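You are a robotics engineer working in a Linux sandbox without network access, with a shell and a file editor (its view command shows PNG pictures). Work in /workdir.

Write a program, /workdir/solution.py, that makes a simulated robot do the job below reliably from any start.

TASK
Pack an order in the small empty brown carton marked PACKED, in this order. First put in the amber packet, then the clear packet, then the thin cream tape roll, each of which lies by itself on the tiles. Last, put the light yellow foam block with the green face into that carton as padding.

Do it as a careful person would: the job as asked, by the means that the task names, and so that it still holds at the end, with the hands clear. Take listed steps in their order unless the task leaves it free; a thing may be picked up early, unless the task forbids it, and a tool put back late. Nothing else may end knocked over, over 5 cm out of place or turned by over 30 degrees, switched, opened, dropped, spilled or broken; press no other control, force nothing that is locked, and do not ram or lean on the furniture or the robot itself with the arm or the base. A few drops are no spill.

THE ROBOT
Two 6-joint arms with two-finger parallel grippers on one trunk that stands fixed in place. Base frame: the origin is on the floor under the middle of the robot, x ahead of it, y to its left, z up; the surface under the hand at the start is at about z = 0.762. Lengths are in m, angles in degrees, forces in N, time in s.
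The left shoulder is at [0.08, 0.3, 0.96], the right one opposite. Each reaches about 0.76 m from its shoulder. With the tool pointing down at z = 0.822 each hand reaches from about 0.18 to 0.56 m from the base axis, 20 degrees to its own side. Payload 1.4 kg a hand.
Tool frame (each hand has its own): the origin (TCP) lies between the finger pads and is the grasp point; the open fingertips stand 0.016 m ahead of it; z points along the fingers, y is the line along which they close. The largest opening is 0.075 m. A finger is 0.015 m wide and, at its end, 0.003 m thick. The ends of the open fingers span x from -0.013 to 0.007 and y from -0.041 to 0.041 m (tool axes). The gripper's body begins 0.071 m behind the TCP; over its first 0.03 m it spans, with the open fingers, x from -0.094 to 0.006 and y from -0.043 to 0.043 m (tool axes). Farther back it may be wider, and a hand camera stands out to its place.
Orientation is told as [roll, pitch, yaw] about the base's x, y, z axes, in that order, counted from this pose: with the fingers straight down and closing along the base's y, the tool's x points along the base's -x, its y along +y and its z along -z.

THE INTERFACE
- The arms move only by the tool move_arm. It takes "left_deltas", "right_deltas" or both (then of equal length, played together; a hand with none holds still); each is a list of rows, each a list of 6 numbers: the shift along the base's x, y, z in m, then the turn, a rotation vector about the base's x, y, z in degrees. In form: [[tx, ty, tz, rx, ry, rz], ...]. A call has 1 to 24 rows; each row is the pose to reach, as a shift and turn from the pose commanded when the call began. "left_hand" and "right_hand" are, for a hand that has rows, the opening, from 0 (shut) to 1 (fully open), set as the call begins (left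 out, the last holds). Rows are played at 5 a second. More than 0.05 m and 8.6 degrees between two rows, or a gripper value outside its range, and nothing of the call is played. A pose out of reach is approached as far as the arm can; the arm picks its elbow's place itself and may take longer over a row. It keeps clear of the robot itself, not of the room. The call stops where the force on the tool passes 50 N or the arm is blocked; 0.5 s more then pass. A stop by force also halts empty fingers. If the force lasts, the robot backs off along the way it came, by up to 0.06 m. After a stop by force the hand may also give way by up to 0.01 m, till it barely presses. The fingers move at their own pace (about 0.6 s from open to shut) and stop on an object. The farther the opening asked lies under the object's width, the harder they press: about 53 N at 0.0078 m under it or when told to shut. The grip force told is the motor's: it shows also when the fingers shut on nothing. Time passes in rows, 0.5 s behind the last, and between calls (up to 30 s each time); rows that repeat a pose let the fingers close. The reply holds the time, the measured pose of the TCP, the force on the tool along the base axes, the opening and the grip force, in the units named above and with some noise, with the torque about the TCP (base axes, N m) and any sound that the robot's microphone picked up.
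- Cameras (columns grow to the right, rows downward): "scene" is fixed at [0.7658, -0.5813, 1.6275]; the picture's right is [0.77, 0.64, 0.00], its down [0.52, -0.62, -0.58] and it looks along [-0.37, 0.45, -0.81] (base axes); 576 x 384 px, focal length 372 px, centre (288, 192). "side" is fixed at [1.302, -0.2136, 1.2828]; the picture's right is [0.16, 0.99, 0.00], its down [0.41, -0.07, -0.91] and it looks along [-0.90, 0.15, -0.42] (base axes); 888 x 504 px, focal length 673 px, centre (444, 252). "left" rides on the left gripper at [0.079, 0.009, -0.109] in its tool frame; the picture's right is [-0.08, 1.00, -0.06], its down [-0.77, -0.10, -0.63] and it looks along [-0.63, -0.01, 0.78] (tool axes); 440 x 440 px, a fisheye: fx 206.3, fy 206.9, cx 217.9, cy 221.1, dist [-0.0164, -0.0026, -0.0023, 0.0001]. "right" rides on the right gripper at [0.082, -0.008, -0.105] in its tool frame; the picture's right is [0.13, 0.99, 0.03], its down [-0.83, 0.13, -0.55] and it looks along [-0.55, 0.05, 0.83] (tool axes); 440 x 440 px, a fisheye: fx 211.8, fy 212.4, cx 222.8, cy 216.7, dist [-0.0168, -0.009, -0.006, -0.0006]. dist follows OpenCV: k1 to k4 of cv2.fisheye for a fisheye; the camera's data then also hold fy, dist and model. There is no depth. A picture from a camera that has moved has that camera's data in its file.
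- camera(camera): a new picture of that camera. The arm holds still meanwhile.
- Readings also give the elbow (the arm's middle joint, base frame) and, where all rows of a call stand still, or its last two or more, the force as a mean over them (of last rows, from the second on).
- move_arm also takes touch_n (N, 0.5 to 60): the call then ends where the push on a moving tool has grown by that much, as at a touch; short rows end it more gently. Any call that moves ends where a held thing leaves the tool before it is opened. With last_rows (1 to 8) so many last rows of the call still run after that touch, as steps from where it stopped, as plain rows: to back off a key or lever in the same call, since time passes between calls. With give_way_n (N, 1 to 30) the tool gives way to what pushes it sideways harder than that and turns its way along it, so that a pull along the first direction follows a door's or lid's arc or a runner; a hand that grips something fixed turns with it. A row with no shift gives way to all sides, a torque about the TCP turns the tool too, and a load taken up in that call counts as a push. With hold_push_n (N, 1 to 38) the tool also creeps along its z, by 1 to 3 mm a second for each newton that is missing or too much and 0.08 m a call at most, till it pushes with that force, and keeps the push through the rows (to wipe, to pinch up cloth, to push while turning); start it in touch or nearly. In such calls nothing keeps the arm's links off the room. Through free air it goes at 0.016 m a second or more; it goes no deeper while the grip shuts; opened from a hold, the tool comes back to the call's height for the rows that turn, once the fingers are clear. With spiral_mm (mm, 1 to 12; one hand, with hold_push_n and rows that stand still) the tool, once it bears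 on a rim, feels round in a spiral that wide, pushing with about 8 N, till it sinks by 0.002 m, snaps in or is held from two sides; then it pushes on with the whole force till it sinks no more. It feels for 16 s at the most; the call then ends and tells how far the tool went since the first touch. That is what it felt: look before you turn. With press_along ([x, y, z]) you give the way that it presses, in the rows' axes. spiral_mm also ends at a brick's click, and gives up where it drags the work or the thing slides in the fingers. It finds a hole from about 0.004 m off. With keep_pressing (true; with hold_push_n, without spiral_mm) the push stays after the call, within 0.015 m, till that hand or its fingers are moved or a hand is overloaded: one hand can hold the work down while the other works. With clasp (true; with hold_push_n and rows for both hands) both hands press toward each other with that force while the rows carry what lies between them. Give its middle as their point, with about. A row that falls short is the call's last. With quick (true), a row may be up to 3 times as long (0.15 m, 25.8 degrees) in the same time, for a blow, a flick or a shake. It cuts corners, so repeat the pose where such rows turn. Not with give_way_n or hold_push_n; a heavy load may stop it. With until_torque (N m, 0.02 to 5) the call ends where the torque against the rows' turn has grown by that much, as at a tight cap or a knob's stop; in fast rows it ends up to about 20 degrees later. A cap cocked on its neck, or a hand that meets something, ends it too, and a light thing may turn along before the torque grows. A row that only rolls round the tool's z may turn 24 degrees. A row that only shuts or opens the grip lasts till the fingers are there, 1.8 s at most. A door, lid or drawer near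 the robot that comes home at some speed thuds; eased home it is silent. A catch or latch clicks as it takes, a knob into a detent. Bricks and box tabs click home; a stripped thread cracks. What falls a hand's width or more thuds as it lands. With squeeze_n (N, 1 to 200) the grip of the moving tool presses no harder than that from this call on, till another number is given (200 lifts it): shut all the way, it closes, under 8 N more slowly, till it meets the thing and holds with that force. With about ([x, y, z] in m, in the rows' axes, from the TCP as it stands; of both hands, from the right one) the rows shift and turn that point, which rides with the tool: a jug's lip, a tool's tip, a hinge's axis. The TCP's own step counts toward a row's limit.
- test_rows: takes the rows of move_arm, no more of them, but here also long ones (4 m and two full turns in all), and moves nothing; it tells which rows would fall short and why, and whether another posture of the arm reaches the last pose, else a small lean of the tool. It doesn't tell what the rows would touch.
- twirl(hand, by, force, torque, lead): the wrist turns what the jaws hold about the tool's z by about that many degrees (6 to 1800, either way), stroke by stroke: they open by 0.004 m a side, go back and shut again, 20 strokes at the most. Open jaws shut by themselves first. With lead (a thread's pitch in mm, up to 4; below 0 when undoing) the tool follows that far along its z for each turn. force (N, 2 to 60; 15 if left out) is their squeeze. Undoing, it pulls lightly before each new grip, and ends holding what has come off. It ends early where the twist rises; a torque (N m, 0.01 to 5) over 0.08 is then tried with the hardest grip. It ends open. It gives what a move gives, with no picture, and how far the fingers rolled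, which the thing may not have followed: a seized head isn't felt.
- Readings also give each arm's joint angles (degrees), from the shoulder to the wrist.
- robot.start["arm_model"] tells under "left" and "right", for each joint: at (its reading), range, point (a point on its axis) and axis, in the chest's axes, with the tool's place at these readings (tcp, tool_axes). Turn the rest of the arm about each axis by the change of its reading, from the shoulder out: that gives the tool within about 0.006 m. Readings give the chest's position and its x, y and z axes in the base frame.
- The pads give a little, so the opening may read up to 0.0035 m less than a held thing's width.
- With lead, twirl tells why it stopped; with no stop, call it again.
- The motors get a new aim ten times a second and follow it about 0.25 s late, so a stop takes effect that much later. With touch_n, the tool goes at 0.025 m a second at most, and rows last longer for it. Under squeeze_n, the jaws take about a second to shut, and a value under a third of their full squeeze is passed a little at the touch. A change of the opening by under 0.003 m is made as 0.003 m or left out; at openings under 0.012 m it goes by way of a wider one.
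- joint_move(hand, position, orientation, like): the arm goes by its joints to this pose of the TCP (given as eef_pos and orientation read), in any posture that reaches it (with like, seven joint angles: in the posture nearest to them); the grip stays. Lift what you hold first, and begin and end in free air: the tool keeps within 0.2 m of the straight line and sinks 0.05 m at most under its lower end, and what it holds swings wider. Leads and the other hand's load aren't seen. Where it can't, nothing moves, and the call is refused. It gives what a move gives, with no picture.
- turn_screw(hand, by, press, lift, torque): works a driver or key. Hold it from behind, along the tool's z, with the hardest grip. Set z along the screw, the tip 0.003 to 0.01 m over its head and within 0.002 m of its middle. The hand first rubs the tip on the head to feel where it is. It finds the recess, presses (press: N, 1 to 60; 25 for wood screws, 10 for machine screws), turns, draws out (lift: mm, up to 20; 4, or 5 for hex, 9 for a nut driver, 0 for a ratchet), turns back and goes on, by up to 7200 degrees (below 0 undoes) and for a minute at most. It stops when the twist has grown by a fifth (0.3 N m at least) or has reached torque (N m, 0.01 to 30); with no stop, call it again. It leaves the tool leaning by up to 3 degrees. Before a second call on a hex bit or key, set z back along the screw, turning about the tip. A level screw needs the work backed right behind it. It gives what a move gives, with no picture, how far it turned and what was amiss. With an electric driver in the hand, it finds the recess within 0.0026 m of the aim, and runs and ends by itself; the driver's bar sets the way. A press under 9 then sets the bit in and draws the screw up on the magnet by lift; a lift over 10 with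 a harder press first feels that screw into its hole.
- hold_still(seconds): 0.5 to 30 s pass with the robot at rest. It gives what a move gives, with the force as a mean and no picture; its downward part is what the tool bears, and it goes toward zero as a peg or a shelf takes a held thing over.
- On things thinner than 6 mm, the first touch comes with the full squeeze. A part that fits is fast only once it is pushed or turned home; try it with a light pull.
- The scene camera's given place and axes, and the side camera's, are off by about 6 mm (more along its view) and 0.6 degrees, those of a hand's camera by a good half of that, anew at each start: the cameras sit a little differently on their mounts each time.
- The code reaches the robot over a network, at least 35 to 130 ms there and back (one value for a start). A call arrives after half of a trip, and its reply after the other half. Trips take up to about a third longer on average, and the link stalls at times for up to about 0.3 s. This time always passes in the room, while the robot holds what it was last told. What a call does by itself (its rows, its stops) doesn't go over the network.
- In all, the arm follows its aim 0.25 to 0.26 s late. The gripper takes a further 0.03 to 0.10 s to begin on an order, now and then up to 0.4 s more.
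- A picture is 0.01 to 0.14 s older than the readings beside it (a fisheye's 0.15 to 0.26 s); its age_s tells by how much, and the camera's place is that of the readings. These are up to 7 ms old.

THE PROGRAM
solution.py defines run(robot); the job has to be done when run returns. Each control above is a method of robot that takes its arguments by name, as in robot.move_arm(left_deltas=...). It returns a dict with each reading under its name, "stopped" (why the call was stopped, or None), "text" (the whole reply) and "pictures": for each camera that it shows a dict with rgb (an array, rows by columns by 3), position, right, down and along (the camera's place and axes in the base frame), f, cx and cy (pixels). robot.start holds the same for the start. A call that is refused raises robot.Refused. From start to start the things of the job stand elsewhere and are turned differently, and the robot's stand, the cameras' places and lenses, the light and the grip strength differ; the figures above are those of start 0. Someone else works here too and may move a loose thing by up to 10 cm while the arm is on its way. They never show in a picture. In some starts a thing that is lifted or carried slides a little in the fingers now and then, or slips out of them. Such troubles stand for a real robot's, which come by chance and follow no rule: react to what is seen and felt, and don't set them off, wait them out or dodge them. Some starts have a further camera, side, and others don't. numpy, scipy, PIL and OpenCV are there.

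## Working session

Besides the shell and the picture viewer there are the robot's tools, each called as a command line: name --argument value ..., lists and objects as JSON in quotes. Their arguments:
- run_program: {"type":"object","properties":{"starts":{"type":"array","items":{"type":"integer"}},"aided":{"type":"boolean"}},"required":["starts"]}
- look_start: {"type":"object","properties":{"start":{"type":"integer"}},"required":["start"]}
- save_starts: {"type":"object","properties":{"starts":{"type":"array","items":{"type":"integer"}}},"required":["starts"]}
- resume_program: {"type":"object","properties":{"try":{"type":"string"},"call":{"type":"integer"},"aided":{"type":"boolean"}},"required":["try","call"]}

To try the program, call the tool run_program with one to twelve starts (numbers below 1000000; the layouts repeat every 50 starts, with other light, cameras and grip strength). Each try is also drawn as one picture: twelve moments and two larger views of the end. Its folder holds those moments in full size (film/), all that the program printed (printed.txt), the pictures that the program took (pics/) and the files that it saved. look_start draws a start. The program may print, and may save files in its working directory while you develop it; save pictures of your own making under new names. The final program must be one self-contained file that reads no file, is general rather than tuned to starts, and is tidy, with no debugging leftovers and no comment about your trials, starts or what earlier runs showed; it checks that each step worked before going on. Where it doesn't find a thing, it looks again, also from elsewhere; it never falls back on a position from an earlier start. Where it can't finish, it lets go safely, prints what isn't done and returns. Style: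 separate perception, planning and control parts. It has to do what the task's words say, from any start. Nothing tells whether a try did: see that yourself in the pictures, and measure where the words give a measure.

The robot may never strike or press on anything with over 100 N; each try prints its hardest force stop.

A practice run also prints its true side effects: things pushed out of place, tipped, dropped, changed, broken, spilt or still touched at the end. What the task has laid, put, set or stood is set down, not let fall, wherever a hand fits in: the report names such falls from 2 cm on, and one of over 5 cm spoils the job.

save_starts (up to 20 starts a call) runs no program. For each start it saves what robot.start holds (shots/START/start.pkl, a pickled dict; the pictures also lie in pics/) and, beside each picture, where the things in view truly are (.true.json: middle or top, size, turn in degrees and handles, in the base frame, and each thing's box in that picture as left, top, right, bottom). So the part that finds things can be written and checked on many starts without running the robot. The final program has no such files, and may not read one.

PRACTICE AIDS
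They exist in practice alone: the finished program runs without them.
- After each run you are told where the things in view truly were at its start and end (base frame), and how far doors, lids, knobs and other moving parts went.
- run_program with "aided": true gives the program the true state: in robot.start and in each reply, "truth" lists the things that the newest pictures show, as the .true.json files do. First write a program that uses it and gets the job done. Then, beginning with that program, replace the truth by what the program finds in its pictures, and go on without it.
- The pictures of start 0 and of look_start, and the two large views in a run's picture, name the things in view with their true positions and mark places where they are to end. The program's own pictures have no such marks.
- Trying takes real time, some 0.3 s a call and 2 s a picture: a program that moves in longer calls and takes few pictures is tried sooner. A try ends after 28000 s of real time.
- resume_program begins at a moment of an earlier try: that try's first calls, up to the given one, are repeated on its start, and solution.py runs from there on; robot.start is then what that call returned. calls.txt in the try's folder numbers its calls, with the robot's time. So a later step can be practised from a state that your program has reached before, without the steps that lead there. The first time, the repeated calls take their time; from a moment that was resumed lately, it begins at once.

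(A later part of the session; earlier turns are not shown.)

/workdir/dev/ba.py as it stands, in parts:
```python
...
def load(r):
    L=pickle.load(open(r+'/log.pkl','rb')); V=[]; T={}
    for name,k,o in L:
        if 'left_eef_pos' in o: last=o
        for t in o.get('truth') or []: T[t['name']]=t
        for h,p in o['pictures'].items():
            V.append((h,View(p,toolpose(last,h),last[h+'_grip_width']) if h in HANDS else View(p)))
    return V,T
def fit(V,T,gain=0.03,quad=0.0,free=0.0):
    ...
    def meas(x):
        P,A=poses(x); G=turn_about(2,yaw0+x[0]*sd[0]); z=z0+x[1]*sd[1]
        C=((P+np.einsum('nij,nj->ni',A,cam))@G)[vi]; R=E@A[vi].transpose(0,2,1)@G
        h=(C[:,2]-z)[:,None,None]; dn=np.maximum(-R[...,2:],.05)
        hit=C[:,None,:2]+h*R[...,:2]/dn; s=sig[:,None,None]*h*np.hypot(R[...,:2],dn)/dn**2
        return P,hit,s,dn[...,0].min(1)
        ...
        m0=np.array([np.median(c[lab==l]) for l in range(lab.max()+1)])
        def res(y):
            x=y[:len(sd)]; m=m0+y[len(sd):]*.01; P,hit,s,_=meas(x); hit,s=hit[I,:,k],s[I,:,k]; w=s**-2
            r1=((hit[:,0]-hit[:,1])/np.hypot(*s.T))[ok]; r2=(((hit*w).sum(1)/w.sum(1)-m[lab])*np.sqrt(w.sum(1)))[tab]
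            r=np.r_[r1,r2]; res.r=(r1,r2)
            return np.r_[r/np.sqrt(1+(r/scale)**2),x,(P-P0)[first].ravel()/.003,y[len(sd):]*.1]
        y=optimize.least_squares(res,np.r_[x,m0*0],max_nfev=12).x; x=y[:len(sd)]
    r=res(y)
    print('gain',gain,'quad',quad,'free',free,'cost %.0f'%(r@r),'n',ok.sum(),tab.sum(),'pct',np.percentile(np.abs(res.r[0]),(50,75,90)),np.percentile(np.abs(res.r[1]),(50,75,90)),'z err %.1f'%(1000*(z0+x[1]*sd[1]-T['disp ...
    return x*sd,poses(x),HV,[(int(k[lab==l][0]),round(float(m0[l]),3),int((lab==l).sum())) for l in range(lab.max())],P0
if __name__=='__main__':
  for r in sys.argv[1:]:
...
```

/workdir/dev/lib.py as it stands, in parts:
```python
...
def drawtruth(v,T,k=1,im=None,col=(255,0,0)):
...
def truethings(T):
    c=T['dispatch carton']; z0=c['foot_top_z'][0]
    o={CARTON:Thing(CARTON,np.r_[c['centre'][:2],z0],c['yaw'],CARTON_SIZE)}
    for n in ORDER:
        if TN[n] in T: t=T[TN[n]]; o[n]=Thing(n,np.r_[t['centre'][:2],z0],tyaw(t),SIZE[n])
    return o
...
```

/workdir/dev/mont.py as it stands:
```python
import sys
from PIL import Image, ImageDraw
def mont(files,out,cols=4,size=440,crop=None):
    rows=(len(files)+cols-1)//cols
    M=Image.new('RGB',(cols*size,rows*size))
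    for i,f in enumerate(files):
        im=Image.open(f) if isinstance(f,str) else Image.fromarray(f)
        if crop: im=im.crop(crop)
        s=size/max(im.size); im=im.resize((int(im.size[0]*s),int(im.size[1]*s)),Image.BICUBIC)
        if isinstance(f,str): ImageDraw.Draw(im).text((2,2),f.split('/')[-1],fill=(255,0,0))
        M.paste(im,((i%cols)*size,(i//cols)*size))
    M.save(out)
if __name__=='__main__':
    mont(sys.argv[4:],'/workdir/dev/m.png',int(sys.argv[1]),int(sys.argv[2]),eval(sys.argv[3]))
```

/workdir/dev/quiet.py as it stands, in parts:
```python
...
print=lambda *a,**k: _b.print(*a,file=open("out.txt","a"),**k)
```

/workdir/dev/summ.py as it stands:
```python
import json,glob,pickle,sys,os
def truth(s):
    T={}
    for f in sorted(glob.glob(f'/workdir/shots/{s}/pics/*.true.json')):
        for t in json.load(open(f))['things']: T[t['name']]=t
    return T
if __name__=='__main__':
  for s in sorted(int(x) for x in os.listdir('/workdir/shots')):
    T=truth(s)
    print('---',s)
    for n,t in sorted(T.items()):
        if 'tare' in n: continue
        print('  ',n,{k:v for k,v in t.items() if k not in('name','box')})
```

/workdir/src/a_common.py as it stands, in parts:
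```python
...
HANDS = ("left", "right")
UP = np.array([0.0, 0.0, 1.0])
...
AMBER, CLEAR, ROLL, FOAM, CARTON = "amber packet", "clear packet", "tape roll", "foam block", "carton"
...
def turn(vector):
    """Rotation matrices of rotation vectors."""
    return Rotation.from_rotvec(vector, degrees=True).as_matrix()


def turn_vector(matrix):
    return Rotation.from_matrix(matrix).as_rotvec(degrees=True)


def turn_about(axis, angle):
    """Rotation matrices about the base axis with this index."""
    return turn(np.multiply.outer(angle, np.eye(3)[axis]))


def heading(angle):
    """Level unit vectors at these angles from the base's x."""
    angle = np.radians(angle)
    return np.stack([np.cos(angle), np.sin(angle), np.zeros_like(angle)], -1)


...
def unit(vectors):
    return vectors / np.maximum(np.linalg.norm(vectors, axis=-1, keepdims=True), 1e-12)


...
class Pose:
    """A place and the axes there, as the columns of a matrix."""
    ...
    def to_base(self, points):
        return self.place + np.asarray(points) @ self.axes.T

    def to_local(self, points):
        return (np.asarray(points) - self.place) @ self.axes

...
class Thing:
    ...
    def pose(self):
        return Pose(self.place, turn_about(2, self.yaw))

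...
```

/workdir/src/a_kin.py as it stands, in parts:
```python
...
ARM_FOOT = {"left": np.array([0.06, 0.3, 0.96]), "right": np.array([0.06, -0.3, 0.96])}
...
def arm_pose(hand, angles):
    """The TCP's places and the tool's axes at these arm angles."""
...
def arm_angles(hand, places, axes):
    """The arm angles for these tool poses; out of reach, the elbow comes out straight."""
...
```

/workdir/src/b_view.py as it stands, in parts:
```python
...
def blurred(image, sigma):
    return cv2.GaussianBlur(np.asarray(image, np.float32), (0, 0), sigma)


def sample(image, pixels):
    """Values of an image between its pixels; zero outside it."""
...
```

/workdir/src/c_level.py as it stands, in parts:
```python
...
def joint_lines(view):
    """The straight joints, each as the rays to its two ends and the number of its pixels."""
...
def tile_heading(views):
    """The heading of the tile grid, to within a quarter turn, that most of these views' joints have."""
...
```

View /workdir/dev/m.png

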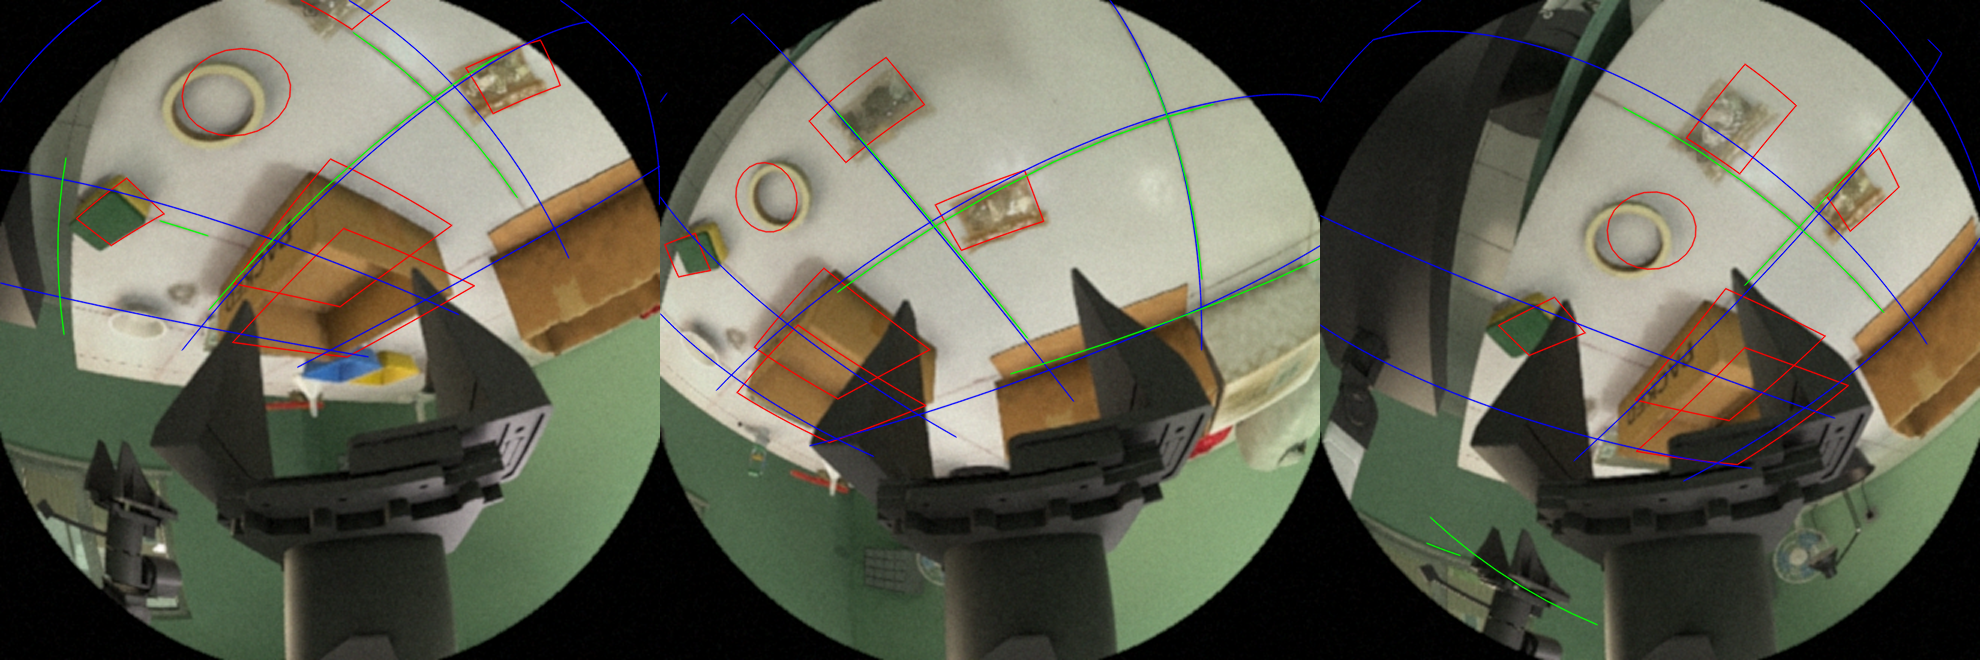

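```bash
cd /workdir/dev && cat > ba2.py <<'E'
from ba import *
def fit2(V,T,gain=0.03,shift=0.03,tilt=1e-6,mount=1e-6,free=0.0,tool=1e-6):
    yaw0=tile_heading([v for h,v in V if h not in HANDS][:2]); z0=0.76
    HV=[(h,v) for h,v in V if h in HANDS]
    hi=np.array([HANDS.index(h) for h,v in HV]); Q=np.array([arm_angles(h,v.tool.place,v.tool.axes) for h,v in HV])
    Q0=np.array([Q[hi==k][0] for k in(0,1)]); first=[np.flatnonzero(hi==k)[0] for k in(0,1)]
    cam=np.array([v.tool.to_local(v.pose.place) for h,v in HV]); P0=np.array([v.tool.place for h,v in HV])
    vi,E,N=zip(*[(i,e@v.tool.axes,n) for i,(h,v) in enumerate(HV) for e,n in joint_lines(v)]); vi,E,N=map(np.array,(vi,E,N))
    sig=np.hypot(5/210/np.sqrt(N),np.radians(.25))
    foot=np.array([ARM_FOOT[h] for h,v in HV])
    sd=np.r_[1.,.015,np.tile([3,5,6,6,3,5.],2),np.full(12,gain),np.full(6,shift),np.full(6,tilt),np.full(6,tool),np.full(Q.size if free else 0,free)]
    def poses(x):
        x=x*sd; d=Q-Q0[hi]
        q=Q+x[2:14].reshape(2,6)[hi]+x[14:26].reshape(2,6)[hi]*d
        if free: q=q+x[44:].reshape(Q.shape)
        P,A=arm_pose('left',q); B=turn(x[32:38].reshape(2,3))[hi]
        P=P+np.einsum('nij,nj->ni',A,x[38:44].reshape(2,3)[hi])
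        return np.einsum('nij,nj->ni',B,P-ARM_FOOT['left'])+foot+x[26:32].reshape(2,3)[hi],B@A
    def meas(x):
        P,A=poses(x); G=turn_about(2,yaw0+x[0]*sd[0]); z=z0+x[1]*sd[1]
        C=((P+np.einsum('nij,nj->ni',A,cam))@G)[vi]; R=E@A[vi].transpose(0,2,1)@G
        h=(C[:,2]-z)[:,None,None]; dn=np.maximum(-R[...,2:],.05)
        hit=C[:,None,:2]+h*R[...,:2]/dn; s=sig[:,None,None]*h*np.hypot(R[...,:2],dn)/dn**2
        return P,hit,s,dn[...,0].min(1)
    x=np.zeros(len(sd)); I=np.arange(len(vi))
    for scale in (12,6,3,2,2):
        P,hit,s,dn=meas(x); d=np.abs(hit[:,0]-hit[:,1]); k=d.argmin(1); ok=(d.min(1)<.25*d.max(1))&(dn>.25)
        c=hit[I,:,k].mean(1); tab=ok&(hit[:,:,0].max(1)>.44)&(hit[:,:,0].min(1)<1.)&(np.abs(hit[:,:,1]).min(1)<.65)
        key=np.where(tab,c+10*k,99); o=np.argsort(key); lab=np.empty(len(I),int); lab[o]=np.cumsum(np.r_[0,np.diff(key[o])>.05])
        m0=np.array([np.median(c[lab==l]) for l in range(lab.max()+1)])
        def res(y):
            x=y[:len(sd)]; m=m0+y[len(sd):]*.01; P,hit,s,_=meas(x); hit,s=hit[I,:,k],s[I,:,k]; w=s**-2
            r1=((hit[:,0]-hit[:,1])/np.hypot(*s.T))[ok]; r2=(((hit*w).sum(1)/w.sum(1)-m[lab])*np.sqrt(w.sum(1)))[tab]
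            r=np.r_[r1,r2]; res.r=(r1,r2)
            return np.r_[r/np.sqrt(1+(r/scale)**2),x,(P-P0)[first].ravel()/.003,y[len(sd):]*.1]
        y=optimize.least_squares(res,np.r_[x,m0*0],max_nfev=12).x; x=y[:len(sd)]
    r=res(y)
    print('gain',gain,'shift',shift,'tilt',tilt,'tool',tool,'free',free,'cost %.0f'%(r@r),'n',ok.sum(),tab.sum(),'pct',np.percentile(np.abs(res.r[0]),(50,75,90)),np.percentile(np.abs(res.r[1]),(50,75,90)),'z err %.1f'%(1000*(z0+x[1]*sd[1]-T['dispatch carton']['foot_top_z'][0])))
    x=x*sd
    print('    off',x[2:14],'gain',x[14:26]*100,'\n    shift',x[26:32]*1000,'tilt',x[32:38],'tool',x[38:44]*1000)
    return x,poses(x/sd),HV
if __name__=='__main__':
  for r in sys.argv[1:]:
    V,T=load(r); print(r)
    fit2(V,T,1e-6,.04); fit2(V,T,.02,.04,2.); fit2(V,T,.02,1e-6,1e-6,tool=.02)
    x,(P,A),HV=fit2(V,T,.02,.04)
  tiles=[]
  for (h,v),p,a in zip(HV,P,A):
    t2=Pose(p,a); v.pose=Pose(t2.to_base(v.tool.to_local(v.pose.place)),a@v.tool.axes.T@v.pose.axes); tiles.append(drawtruth(v,T)[:330])
  cv2.imwrite('m.png',np.vstack([np.hstack([tiles[i] for i in row]) for row in ((4,5,6,10),(14,15,19,21))])[...,::-1])
E
python3 ba2.py ../runs/004_start6 ../runs/004_start11 ../runs/004_start10
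```

```text
../runs/004_start6
gain 1e-06 shift 0.04 tilt 1e-06 tool 1e-06 free 0.0 cost 329 n 209 136 pct [0.5 1.  3. ] [0.9 1.8 5.3] z err -3.7
    off [ 1.1 -0.2 -6.2  1.5  1.1  1.8  0.5 -0.1 -2.8  0.2  0.2 -3.4] gain [-0.  0. -0. -0. -0.  0. -0.  0. -0. -0.  0. -0.] 
    shift [-24.5  -5.1 -22.4 -14.6  -9.9 -12.8] tilt [ 0.  0. -0. -0. -0.  0.] tool [ 0.  0. -0. -0. -0. -0.]
gain 0.02 shift 0.04 tilt 2.0 tool 1e-06 free 0.0 cost 289 n 208 141 pct [0.4 1.  3.4] [0.7 1.4 5.3] z err -1.6
    off [ 0.6 -1.4 -2.  -1.6  1.2  1.7  0.3  0.5 -0.3 -2.3  0.3 -3.4] gain [-0.7  1.2 -0.5 -1.2 -1.6  0.1 -0.4 -0.3 -0.7 -0.4 -0.1 -0.2] 
    shift [-18.   -7.5 -13.2 -12.3  -6.   -3.5] tilt [-0.2 -0.   0.3 -0.2 -1.   0.1] tool [ 0.  0. -0. -0. -0.  0.]
gain 0.02 shift 1e-06 tilt 1e-06 tool 0.02 free 0.0 cost 308 n 209 137 pct [0.5 1.2 3.1] [0.6 1.4 5.1] z err -2.6
    off [-0.1 -2.1  4.1 -7.2  1.1  1.8 -0.6 -1.8  2.8 -3.7  0.4 -3.4] gain [-0.2  1.8 -0.3 -0.1 -0.  -0.  -0.2  1.  -0.9 -0.5 -0.5 -0.1] 
    shift [-0. -0.  0. -0.  0. -0.] tilt [ 0.  0. -0. -0.  0. -0.] tool [  2.1   2.  -10.9  -0.5  -2.4   0.5]
gain 0.02 shift 0.04 tilt 1e-06 tool 1e-06 free 0.0 cost 300 n 209 139 pct [0.5 1.2 3.2] [0.6 1.5 4.9] z err -1.5
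    off [ 0.9 -1.2 -3.  -0.8  1.1  1.7  0.4 -1.2 -0.1 -1.5  0.2 -3.5] gain [-0.7  1.  -0.3 -1.2 -1.5  0.1 -0.3  0.6 -0.7 -0.6 -0.3 -0.2] 
    shift [-19.6  -6.5 -15.3  -8.8  -6.6  -7.8] tilt [ 0.  0.  0. -0. -0. -0.] tool [ 0.  0. -0. -0. -0.  0.]
../runs/004_start11
gain 1e-06 shift 0.04 tilt 1e-06 tool 1e-06 free 0.0 cost 159 n 157 100 pct [0.3 0.5 1.4] [0.6 1.2 2.8] z err -7.7
    off [ 0.1  0.1 -0.9  0.4  1.   5.5  0.5  1.   2.2 -4.  -0.2 -7.6] gain [-0.  0. -0. -0. -0. -0.  0. -0.  0.  0.  0. -0.] 
    shift [ -2.9   5.7  -2.   -3.5 -13.   15.5] tilt [ 0. -0. -0.  0.  0.  0.] tool [ 0. -0. -0. -0. -0.  0.]
gain 0.02 shift 0.04 tilt 2.0 tool 1e-06 free 0.0 cost 142 n 157 100 pct [0.3 0.5 1.5] [0.5 0.9 2.5] z err -6.5
    off [-0.   0.  -0.7  0.7  0.8  5.5  0.2  1.7  1.1 -3.4 -0.  -7.6] gain [-0.1  0.6 -0.1 -1.3 -0.7 -0.2  0.3 -0.6  0.1  0.2  0.4 -0. ] 
    shift [ -1.5   5.1  -6.4  -6.5 -10.1  14. ] tilt [ 0.1 -0.6 -0.  -0.3 -0.3  0.1] tool [ 0. -0. -0. -0. -0.  0.]
gain 0.02 shift 1e-06 tilt 1e-06 tool 0.02 free 0.0 cost 135 n 157 99 pct [0.3 0.6 1.5] [0.4 0.8 1.5] z err 1.0
    off [-0.1 -1.7  2.7 -1.8  1.1  5.1  0.1 -1.9  2.8 -1.9 -0.2 -7.7] gain [-0.5  0.4 -1.7 -0.9  0.   0.1  0.   0.3 -1.6 -0.4 -0.3  0. ] 
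    shift [ 0.  0. -0. -0. -0. -0.] tilt [-0.  0. -0. -0. -0.  0.] tool [-1.8 -2.5 -4.5 -6.7 -0.9  0.5]
gain 0.02 shift 0.04 tilt 1e-06 tool 1e-06 free 0.0 cost 147 n 157 100 pct [0.3 0.5 1.4] [0.4 1.  2.4] z err -7.1
    off [-0.1 -0.9  0.1  0.3  1.   5.5  0.4  1.2  2.  -4.1 -0.3 -7.7] gain [-0.   0.8 -0.4 -1.  -0.7 -0.2  0.3 -0.8 -0.6  0.2  0.4  0. ] 
    shift [  0.6   5.9  -5.   -4.6 -11.3  16.8] tilt [ 0.  0.  0. -0.  0.  0.] tool [ 0. -0. -0. -0.  0.  0.]
../runs/004_start10
gain 1e-06 shift 0.04 tilt 1e-06 tool 1e-06 free 0.0 cost 294 n 186 118 pct [0.4 0.9 2.4] [1.  2.4 7.7] z err -5.7
    off [-1.1  0.7 -5.9 13.2 -1.2  2.7  0.3  0.6  4.4 -5.5  0.3 -2.3] gain [ 0.  0. -0. -0. -0. -0.  0. -0.  0. -0.  0. -0.] 
    shift [ 24.9  13.6 -27.1   2.2  -6.4  20.6] tilt [ 0. -0. -0. -0.  0.  0.] tool [ 0. -0. -0. -0.  0.  0.]
gain 0.02 shift 0.04 tilt 2.0 tool 1e-06 free 0.0 cost 264 n 185 119 pct [0.4 0.9 2.3] [0.6 2.3 7.5] z err -8.2
    off [-0.8 -1.8 -3.2 12.3 -1.6  2.5 -0.   0.8  3.4 -4.7  0.8 -2.4] gain [ 1.  -0.6 -1.6 -1.9 -0.9 -0.3  0.3  0.6  0.7  0.   1.  -0.1] 
    shift [ 32.6  14.4 -27.5   0.2  -4.3  17.9] tilt [ 0.6  0.5 -0.4 -0.9 -0.  -0. ] tool [ 0. -0. -0. -0.  0.  0.]
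gain 0.02 shift 1e-06 tilt 1e-06 tool 0.02 free 0.0 cost 288 n 186 117 pct [0.4 1.  2.1] [0.6 2.9 9.3] z err -3.3
    off [ 0.2  6.5 -8.5  9.7 -0.8  0.5 -0.6 -0.5  1.9 -1.8  0.5 -2.3] gain [ 0.7 -1.7 -2.5 -1.3  2.  -0.4 -0.2  0.9  0.1 -0.4  0.3  0. ] 
    shift [ 0.  0. -0. -0. -0.  0.] tilt [-0. -0.  0. -0. -0.  0.] tool [ 0.5  1.  -7.6 -4.1  0.9  1.3]
gain 0.02 shift 0.04 tilt 1e-06 tool 1e-06 free 0.0 cost 276 n 186 118 pct [0.4 0.9 2.5] [0.7 2.3 6.8] z err -6.1
    off [-1.4 -1.4 -3.  11.9 -1.2  2.7  0.   1.   3.1 -4.4  0.4 -2.3] gain [ 0.7 -0.3 -2.  -2.1 -0.9 -0.3  0.1  0.8  0.9 -0.2  1.  -0. ] 
    shift [ 32.2  15.5 -25.6   0.5  -5.6  16.7] tilt [ 0. -0. -0. -0.  0. -0.] tool [ 0.  0. -0. -0.  0.  0.]
```

View /workdir/dev/m.png

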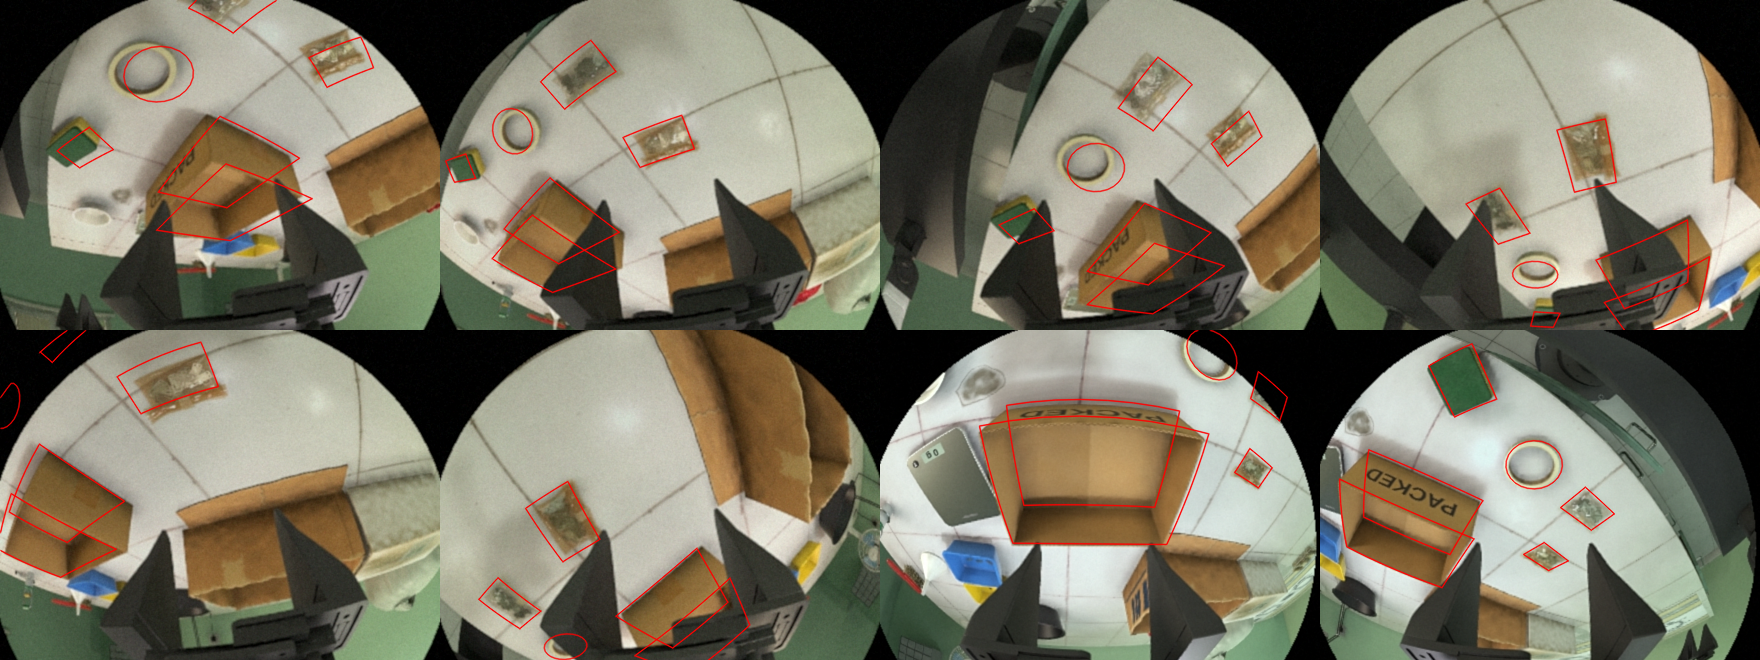

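```bash
cd /workdir && cat > src/d_carton.py <<'E'
# ---- Blocks, found by their outline against a map of their colour ----

def ramp(value, low, high):
    return np.clip((value - low) / (high - low), 0, 1)


def brownness(view):
    red, green, blue = np.moveaxis(blurred(view.colour, 0.8) - view.white, -1, 0)
    return ramp(red - blue, 0.15, 0.6) * ramp(red - green, 0.02, 0.10)


def block_edges(count):
    """Points on the edges of a unit block that stands on the origin, and the two faces' normals at each."""
    points, faces = [], []
    for axis, first, second in itertools.product(range(3), (-1, 1), (-1, 1)):
        along, one, other = np.roll(np.eye(3), -axis, axis=0)
        for share in (np.arange(count) + 0.5) / count - 0.5:
            points.append(0.9 * share * along + (first * one + second * other + UP) / 2)
            faces.append([first * one, second * other])
    return np.array(points), np.array(faces)


def outline_points(view, block, count):
    """Points on the block's outline as this view has it, and the way out of the outline at each."""
    points, faces = block_edges(count)
    points, faces = block.pose.to_base(points * block.size), faces @ block.pose.axes.T
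    sight = view.pose.place - points
    facing = np.einsum("nfk,nk->nf", faces, sight) > 0
    outward = unit(np.cross(np.cross(faces[:, 0], faces[:, 1]), sight))
    outward *= np.sign(np.sum(outward * faces.sum(1), -1, keepdims=True))
    on_outline = facing[:, 0] != facing[:, 1]
    return points[on_outline], outward[on_outline]


def match_edges(view, shade, points, outward, reach):
    """Where the shade falls off near these outline points: the points, their planes of sight's normals."""
    pixels = view.pixels(points)
    across = (view.pixels(points + 0.001 * outward) - pixels) / 0.001
    scale = np.linalg.norm(across, axis=-1, keepdims=True) + 1e-6
    shifts = np.linspace(-1, 1, 41) * (reach + 2 / scale)
    line = pixels[:, None] + shifts[..., None] * across[:, None]
    inner, outer = (line + step * (across / scale)[:, None] for step in (-1.5, 1.5))
    clear = (sample(view.usable, inner) > 0.9) & (sample(view.usable, outer) > 0.9)
    fall = (sample(shade, inner) - sample(shade, outer)) * clear
    peak = fall.argmax(-1)[:, None]
    weights = np.maximum(fall - 0.5 * fall.max(-1, keepdims=True), 0)
    weights *= np.abs(shifts - np.take_along_axis(shifts, peak, -1)) * scale < 3
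    found = (fall.max(-1) > 0.35) & (clear.mean(-1) > 0.75)
    shift = np.sum(weights * shifts, -1, keepdims=True)[found] / weights[found].sum(-1, keepdims=True)
    sight = unit(points[found] + shift * outward[found] - view.pose.place)
    return found, unit(outward[found] - sight * np.sum(sight * outward[found], -1, keepdims=True))


E
cd dev && cat > t_pnp.py <<'E'
from ba2 import *
def repose(v,t2):
    v.pose=Pose(t2.to_base(v.tool.to_local(v.pose.place)),t2.axes@v.tool.axes.T@v.pose.axes); v.tool=t2
def pnp(v,W,M,G,z,verbose=False):
    t0=v.tool; br=brownness(v); c=blurred(v.colour,.8)-v.white
    yel=ramp((c[...,0]+c[...,1])/2-c[...,2],.03,.25); sp=ramp(c[...,1]-c[...,2],.1,.5)
    lines=[(e@t0.axes,n) for e,n in joint_lines(v)]
    for reach in (.03,.02,.01,.005,.003):
        t=v.tool; cam=t.to_local(v.pose.place); PP=[];NN=[]
        rim=heading(np.arange(0,360,10.)); rp=W[ROLL].place+rim*.0465; s=v.pose.place-rp; rp=rp+UP*.014*(np.sum(s*rim,-1)<0)[:,None]
        ro=unit(np.cross(np.cross(UP,rim),s)); ro*=np.sign(np.sum(ro*rim,-1))[:,None]
        for sh,(p,o) in ((br,outline_points(v,W[CARTON],12)),(sp,outline_points(v,W[FOAM],3)),(yel,(rp,ro))):
            f,n=match_edges(v,sh,p,o,reach); PP.append(p[f]); NN.append(n@t.axes)
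        for e,n in lines:
            r=e@t.axes.T
            if r[:,2].max()>-.25: continue
            hit=(v.pose.place+r*(z-v.pose.place[2])/r[:,2:])@G
            for k,cc,_ in M:
                if np.abs(hit[:,k]-cc).max()<reach+.008 and hit[:,0].max()>.4:
                    hit[:,k]=cc; PP.append(np.linspace(*hit,8)@G.T); NN.append(np.tile(unit(np.cross(*e)),(8,1)))
        PP=np.concatenate(PP); NN=np.concatenate(NN)
        def pose(x): return Pose(t0.place+x[:3]*.02,turn(x[3:]*4)@t0.axes)
        def res(x):
            r=np.sum(unit(pose(x).to_local(PP)-cam)*NN,-1)*210; res.r=r
            return np.r_[r/np.sqrt(1+(r/(reach*400))**2)/1.5,x]
        o=optimize.least_squares(res,np.r_[(t.place-t0.place)/.02,turn_vector(t.axes@t0.axes.T)/4]); repose(v,pose(o.x))
    return np.sqrt(np.diag(np.linalg.inv(o.jac.T@o.jac)))*[20,20,20,4,4,4],np.median(np.abs(res.r)),len(PP)
if __name__=='__main__':
  out={}
  for r in sys.argv[1:]:
    V,T=load(r); W=truethings(T); z=W[CARTON].place[2]
    x,(P,A),HV,M,P0=fit(V,T,.03,1e-6)
    yaw0=tile_heading([v for h,v in V if h not in HANDS][:2]); G=turn_about(2,yaw0+x[0]); tiles=[]
    reads=[v.tool for h,v in HV]
    for (h,v),p,a in zip(HV,P,A): repose(v,Pose(p,a))
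    for i,((h,v),rd) in enumerate(zip(HV,reads)):
        sd,med,n=pnp(v,W,M,G,z); q=arm_angles(h,rd.place,rd.axes); Z=turn_about(2,q[0])
        out.setdefault((r,h),[]).append((rd.place,rd.axes,v.tool.place,v.tool.axes,sd))
        print('%2d'%i,h[0],q.round(),'dP',((v.tool.place-rd.place)@Z*1000).round(),'dR',turn_vector(v.tool.axes@rd.axes.T)@Z,'dq',arm_angles(h,v.tool.place,v.tool.axes)-q,'sd %.0f %.1f'%(sd[:3].max(),sd[3:].max()),'%.1f'%med,n)
        tiles.append(drawtruth(v,T)[:330])
  pickle.dump(out,open('pnp.pkl','wb'))
  cv2.imwrite('m.png',np.vstack([np.hstack([tiles[i] for i in row]) for row in ((4,5,6,10),(14,15,19,21))])[...,::-1])
E
python3 t_pnp.py ../runs/004_start10
```

```text
gain 0.03 quad 1e-06 free 0.0 cost 302 n 185 116 pct [0.4 1.  2.1] [0.9 3.  9.6] z err -8.5
 0 r [-0. 27. 93. 60. -0.  0.] dP [ 4.  1. -3.] dR [ 0.7 -0.4 -2.1] dq [-0.4  0.6 -0.3 -0.7  0.7 -1.8] sd 2 0.6 0.6 102
 1 l [-0. 27. 94. 60. -0. -0.] dP [-4.  1. 13.] dR [0.  7.8 1.4] dq [  0.3   5.9 -10.3  12.2  -0.    1.1] sd 4 0.5 0.2 72
 2 l [28. -1. 95. 71. -0. -1.] dP [ -4. -15.   4.] dR [-0.7  7.9  1.2] dq [-2.4  6.6 -8.   9.2 -0.2  3.7] sd 10 1.2 0.0 27
 3 r [-28.  -2.  97.  70.  -0.  -0.] dP [-3.  5. 10.] dR [ 0.  -0.7 -2.9] dq [ 1.1 -0.9 -1.4  1.7 -1.1 -3.9] sd 3 0.5 0.3 95
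 4 l [-48.  26.  73.  43.   1.   2.] dP [-19.  31. -15.] dR [-1.2  8.9  1. ] dq [ 4.4  4.6 -6.8 11.1 -2.6 -2.4] sd 2 0.4 0.4 126
 5 l [-24.  42.  41.  79.  -0.  -1.] dP [-23.   3.  -0.] dR [-1.   9.1 -0.3] dq [  0.8  11.4 -21.7  19.4  -1.2  -0.8] sd 3 0.6 0.3 106
 6 l [-54.  30.  65.  71.   0.   1.] dP [-21.  32.   3.] dR [-1.4  9.3  1.2] dq [  4.9   6.4 -10.7  13.8  -1.6  -3.5] sd 3 0.8 0.3 74
 7 l [-20.  16.  85.  78.  -0.  -1.] dP [-4. 16.  7.] dR [-0.5  7.   1.2] dq [ 2.9  6.  -8.1  9.2 -0.2 -1.7] sd 5 0.8 0.3 78
 8 l [-11.   7.  97.  77.   0.  81.] dP [ 5. 12.  7.] dR [-1.1  8.4  1.3] dq [  2.7   8.8 -11.1  10.7  -0.8  -1.5] sd 7 1.4 0.2 32
 9 l [-28.   7.  97.  76.  -0. -81.] dP [-5. 26.  4.] dR [-1.4  7.7  1.6] dq [ 5.3  6.6 -8.2  9.3 -0.8 -3.8] sd 4 0.8 0.1 57
10 l [-25.  45.  50.  79.   0. -85.] dP [-20.   9.   0.] dR [-1.2  8.2  0.4] dq [  1.5   6.4 -11.8  13.7  -1.1  -1.1] sd 2 0.5 0.2 62
11 l [-18.  49.  47.  79.  -5.  -2.] dP [-18.   6.   5.] dR [-1.3  8.6 -0.3] dq [  1.1   8.9 -16.2  16.1  -1.3  -1.4] sd 1 0.3 0.5 112
12 l [-12.  39.  61.  80.  -6.  83.] dP [-9.  3.  6.] dR [-0.6  8.6  0.4] dq [  0.6   8.7 -15.4  15.4  -0.5  -0.2] sd 8 1.8 0.0 24
13 l [-15.  45.  49.  51.  -3.  86.] dP [-16.  -3. -19.] dR [ 0.1  9.3 -0.1] dq [ -0.3   7.9 -14.3  15.7   0.2   0.2] sd 3 0.6 0.1 33
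14 l [-20.  62.  16.  67.   0.   1.] dP [-35.  -2. -16.] dR [-1.5  8.8 -0.9] dq [ 0.4 -2.   4.8  6.  -1.9 -0.4] sd 2 0.6 0.3 91
15 l [-25.  49.  48.  50.   3. -86.] dP [-19.   3. -25.] dR [-1.4  9.  -0.3] dq [ 0.8  5.5 -8.6 12.1 -1.7 -0.3] sd 10 1.6 0.1 29
16 l [-27.  43.  46.  79.  23.   7.] dP [-17.  11.  -1.] dR [-2.3  9.1 -0.3] dq [  2.2   9.5 -16.9  15.7  -2.4  -2.3] sd 2 0.3 0.4 75
17 l [-13.  41.  49.  77. -21.  -7.] dP [-19.   8.   3.] dR [-1.1  9.1 -0. ] dq [  1.3   8.6 -15.4  16.4  -1.1  -1.3] sd 2 0.4 0.3 136
18 l [28. -2. 96. 71. -1. -1.] dP [ -5. -16.   5.] dR [-0.6  7.8  1.3] dq [-2.6  6.5 -8.   9.2 -0.   4. ] sd 10 1.2 0.0 31
19 r [ 5. 37. 49. 77.  0. -0.] dP [1. 3. 1.] dR [ 1.  -1.1 -2.1] dq [-0.  -1.4  2.3 -2.   0.3 -2.2] sd 2 0.5 0.2 101
20 r [ 11.   0. 100.  70.   0.   0.] dP [ 6. -1. -0.] dR [ 1.3 -0.3 -2.5] dq [-1.1  0.9 -0.8 -0.4  1.1 -1.6] sd 2 0.6 0.5 104
21 r [ 37.  -1. 100.  64.   0.   1.] dP [ 3.  8. -2.] dR [ 0.5 -0.8 -3. ] dq [ 1.3  0.   0.5 -1.3 -0.7 -4.2] sd 2 0.4 0.3 137
22 r [20. 15. 87. 77. -0. -0.] dP [ 2.  5. -1.] dR [ 0.5 -0.7 -2.4] dq [ 0.3 -0.1  0.2 -0.8  0.4 -2.7] sd 2 0.5 0.5 125
23 r [28.  8. 97. 76. -0. 81.] dP [-5.  5. -2.] dR [ 0.5 -0.6 -2.4] dq [ 0.6 -1.2  1.8 -1.2  0.5 -3. ] sd 2 0.4 0.4 111
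24 r [ 12.   7.  98.  76.  -0. -81.] dP [ 3. -4.  1.] dR [ 0.7 -0.5 -2.5] dq [-1.2 -0.2  0.3 -0.5  0.7 -1.2] sd 2 0.5 0.3 131
25 r [ 14.  46.  48.  85.  -0. -84.] dP [ 2. -3. -2.] dR [-0.1 -0.6 -2.4] dq [-0.3 -1.1  2.4 -2.  -0.1 -2.1] sd 2 0.6 0.5 110
26 r [ 17.  50.  42.  88.   0. -46.] dP [ 5. -5. -0.] dR [ 0.8 -0.6 -3. ] dq [-1.1  0.1 -0.2 -0.6  0.8 -1.9] sd 2 0.5 0.2 110
27 r [25. 48. 48. 85. -0. 85.] dP [-3.  3. -1.] dR [-0.2 -1.1 -3. ] dq [ 0.4 -2.   3.8 -2.9 -0.2 -3.5] sd 1 0.3 0.3 85
28 r [25. 47. 48. 50. -3. 86.] dP [  5.   4. -11.] dR [ 2.9  0.3 -1. ] dq [-0.2  2.1 -2.   0.3  1.9 -2.3] sd 5 1.1 0.2 58
29 r [21. 60. 19. 67. -1. 10.] dP [-1.  7.  4.] dR [ 1.1 -0.3 -1.5] dq [ 0.6  0.4 -1.9  1.2 -0.3 -2.3] sd 4 0.7 0.1 45
30 r [ 15.  49.  47.  51.   2. -86.] dP [ 4. -0. -0.] dR [ 0.8 -0.2 -2. ] dq [ 0.1  0.6 -0.8 -0.1 -0.5 -2.2] sd 2 0.5 0.2 78
31 r [13. 42. 47. 79. 22.  7.] dP [1. 6. 1.] dR [ 0.5 -0.  -2.6] dq [ 0.5 -1.2  2.1 -2.2 -0.1 -3.4] sd 1 0.3 0.3 98
32 r [ 27.  42.  48.  78. -21.  -6.] dP [ 4.  1. -2.] dR [ 0.9 -1.1 -2.2] dq [-0.2  0.7 -0.9 -0.1  0.5 -2.3] sd 1 0.4 0.4 121
33 r [-27.  -2.  96.  71.  -1.  -1.] dP [-20.   2.  -4.] dR [ 1.3 -4.5 -3.5] dq [-0.4 -8.5  8.9 -4.8  0.3 -3.4] sd 3 0.4 0.5 102
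```

View /workdir/dev/m.png

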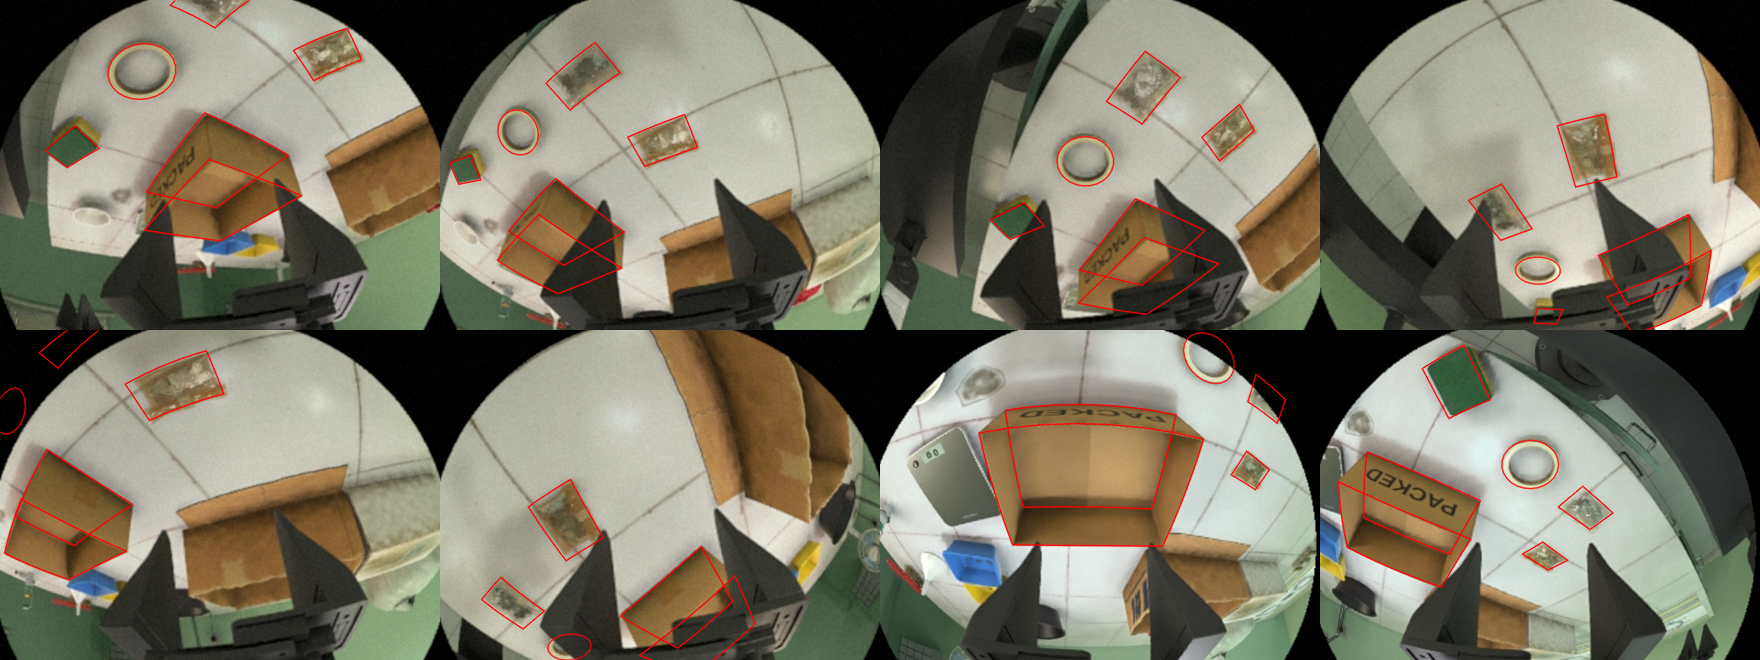

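```bash
cd /workdir/dev && python3 t_pnp.py ../runs/004_start6 ../runs/004_start11 ../runs/004_start10 > pnp.txt; cat > t_model.py <<'E'
from lib import *
D=pickle.load(open('pnp.pkl','rb'))
def fitm(h,rows,off=8,shift=1e-6,gain=1e-6,tilt=1e-6,tool=.003,mount=.4):
    P0,A0,P1,A1,SD=map(np.array,zip(*rows)); Q=arm_angles(h,P0,A0); SD=np.hypot(SD,[1.5]*3+[.3]*3)
    sd=np.r_[np.ones(6)*off,np.full(3,shift),np.full(6,gain),np.full(3,tilt),np.full(3,tool),np.full(3,mount)]
    def res(y):
        x=y*sd; P,A=arm_pose(h,Q+x[:6]+x[9:15]*(Q-Q[0])); B=turn(x[15:18])
        P=(P+A@x[18:21]-ARM_FOOT[h])@B.T+ARM_FOOT[h]+x[6:9]; A=B@A@turn(x[21:24])
        res.e=np.c_[(P-P1)*1000,turn_vector(A@A1.transpose(0,2,1))]; r=(res.e/SD).ravel()
        return np.r_[r/(1+(r/3)**2)**.25,y]
    o=optimize.least_squares(res,sd*0); x=o.x*sd; res(o.x)
    e0=(arm_pose(h,Q[0]+x[:6])[0]+x[6:9]-P0[0])*1000
    print('  cost %4.0f'%(2*o.cost),'off',x[:6],'shift',(x[6:9]*1000).round(),'gain',x[9:15]*100 if gain>1e-5 else '','tool',x[18:21]*1000,'e0',e0.round(),'med',np.median(np.abs(res.e),0))
for (r,h),rows in D.items():
    print(r,h)
    fitm(h,rows); fitm(h,rows,shift=.05); fitm(h,rows,shift=.05,gain=.02)
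E
python3 t_model.py
```

```text
../runs/004_start6 right
  cost  234 off [ 0.4 -2.   2.4 -2.2 -0.1 -3.9] shift [-0. -0. -0.] gain  tool [ 2.2 -1.3  0.8] e0 [-2.  5.  1.] med [4.2 2.4 3.5 0.5 0.5 0.4]
  cost  164 off [-0.5  0.3  1.1 -3.7 -0.  -3. ] shift [-16.   3.  11.] gain  tool [ 1.6 -1.8  3.1] e0 [-7.  2.  3.] med [2.5 2.5 2.  0.5 0.3 0.4]
  cost  153 off [-0.5 -1.   0.6 -1.8  0.  -3.1] shift [-12.   4.   2.] gain [ 0.4  2.3  0.7 -0.8 -0.4 -0.1] tool [ 0.8 -1.8  3.9] e0 [-6.  3.  4.] med [2.4 2.6 1.7 0.4 0.3 0.3]
../runs/004_start6 left
  cost  358 off [ 0.5 -0.9  1.5 -4.7  0.9  1. ] shift [-0.  0.  0.] gain  tool [ 4.9  1.8 -7.4] e0 [13.  5. -3.] med [4.1 2.3 3.1 0.8 0.5 0.3]
  cost  341 off [ 0.4  0.2  2.2 -6.7  0.8  1.1] shift [-7.  3. 12.] gain  tool [ 5.7  1.  -5.6] e0 [ 9.  7. -1.] med [4.2 2.9 1.8 0.8 0.5 0.4]
  cost  327 off [ 0.3 -1.1  3.6 -7.   0.9  1.2] shift [-4.  3. 13.] gain [-0.1  1.5 -0.6 -1.8  0.9  0.2] tool [ 4.6  1.  -3.5] e0 [8. 6. 2.] med [3.9 2.6 1.2 0.9 0.6 0.4]
../runs/004_start11 right
  cost  260 off [ 0.6 -0.9  0.9 -0.6 -1.3 -7.8] shift [-0. -0. -0.] gain  tool [-2.6 -5.1 -1.5] e0 [-1.  5.  1.] med [3.7 2.1 4.  0.5 0.3 0.3]
  cost  232 off [ 0.6  0.7 -2.5  0.8 -1.3 -7.9] shift [-8. -3. -4.] gain  tool [-3.1 -4.7  0.2] e0 [2. 3. 2.] med [3.  1.4 3.1 0.4 0.3 0.3]
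  cost  227 off [ 0.4  0.5 -3.7  2.5 -1.3 -7.8] shift [ -6.  -2. -12.] gain [1.1 1.2 1.4 0.8 0.7 0.1] tool [-3.1 -4.5 -0.1] e0 [3. 2. 0.] med [3.  1.1 3.4 0.5 0.3 0.3]
../runs/004_start11 left
  cost  104 off [-0.  -1.   1.1 -0.2  1.4  5.1] shift [-0.  0. -0.] gain  tool [ 2.7 -1.9 -3.8] e0 [-4. -0.  1.] med [3.1 2.4 2.8 0.4 0.6 0.2]
  cost   99 off [-0.3 -0.1 -0.6  0.5  1.4  5.4] shift [-3.  3. -0.] gain  tool [ 2.6 -2.2 -2.8] e0 [-2.  2.  3.] med [2.6 2.1 3.7 0.3 0.7 0.2]
  cost   97 off [-0.4 -0.  -0.9  0.8  1.4  5.4] shift [-4.  4. -1.] gain [-0.6  0.7  0.4 -0.6 -0.   0.1] tool [ 2.4 -2.2 -2.3] e0 [-2.  1.  3.] med [2.8 2.1 3.4 0.3 0.6 0.2]
../runs/004_start10 right
  cost  147 off [-0.  -0.6  0.5 -0.3  0.3 -2.6] shift [-0.  0. -0.] gain  tool [-2.7  0.9  3.1] e0 [-0.  3.  1.] med [2.  1.9 1.4 0.5 0.3 0.4]
  cost  140 off [-0.4 -0.3 -0.9  0.6  0.3 -2.2] shift [-2.  3. -4.] gain  tool [-3.   1.1  2.9] e0 [0. 3. 1.] med [1.3 2.4 1.2 0.4 0.3 0.4]
  cost  130 off [-0.6 -1.  -2.   2.7  0.3 -2.2] shift [  1.   3. -13.] gain [ 1.1  2.1  1.2 -0.5 -0.3 -0.2] tool [-3.2  1.1  3.8] e0 [2. 2. 1.] med [0.9 2.4 1.2 0.4 0.3 0.2]
../runs/004_start10 left
  cost  307 off [ 1.2  4.8 -7.4 10.7 -1.3 -0.6] shift [ 0. -0.  0.] gain  tool [-0.3 -0.2 -3.5] e0 [-11.   4.   9.] med [7.3 5.9 3.7 0.6 0.5 0.7]
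  cost  178 off [-1.2  0.5 -6.1 14.3 -1.1  1.7] shift [ 30.  11. -26.] gain  tool [ 1.2  0.5 -3.2] e0 [ 2. -0.  7.] med [6.1 1.8 1.8 0.6 0.3 0.7]
  cost  163 off [-1.5  0.5 -4.7 12.4 -1.1  1.7] shift [ 28.  11. -16.] gain [-1.5 -1.9 -2.7 -1.8 -1.3 -0. ] tool [ 0.8  0.5 -2.2] e0 [ 1. -1. 10.] med [3.7 2.4 1.8 0.4 0.2 0.7]
```

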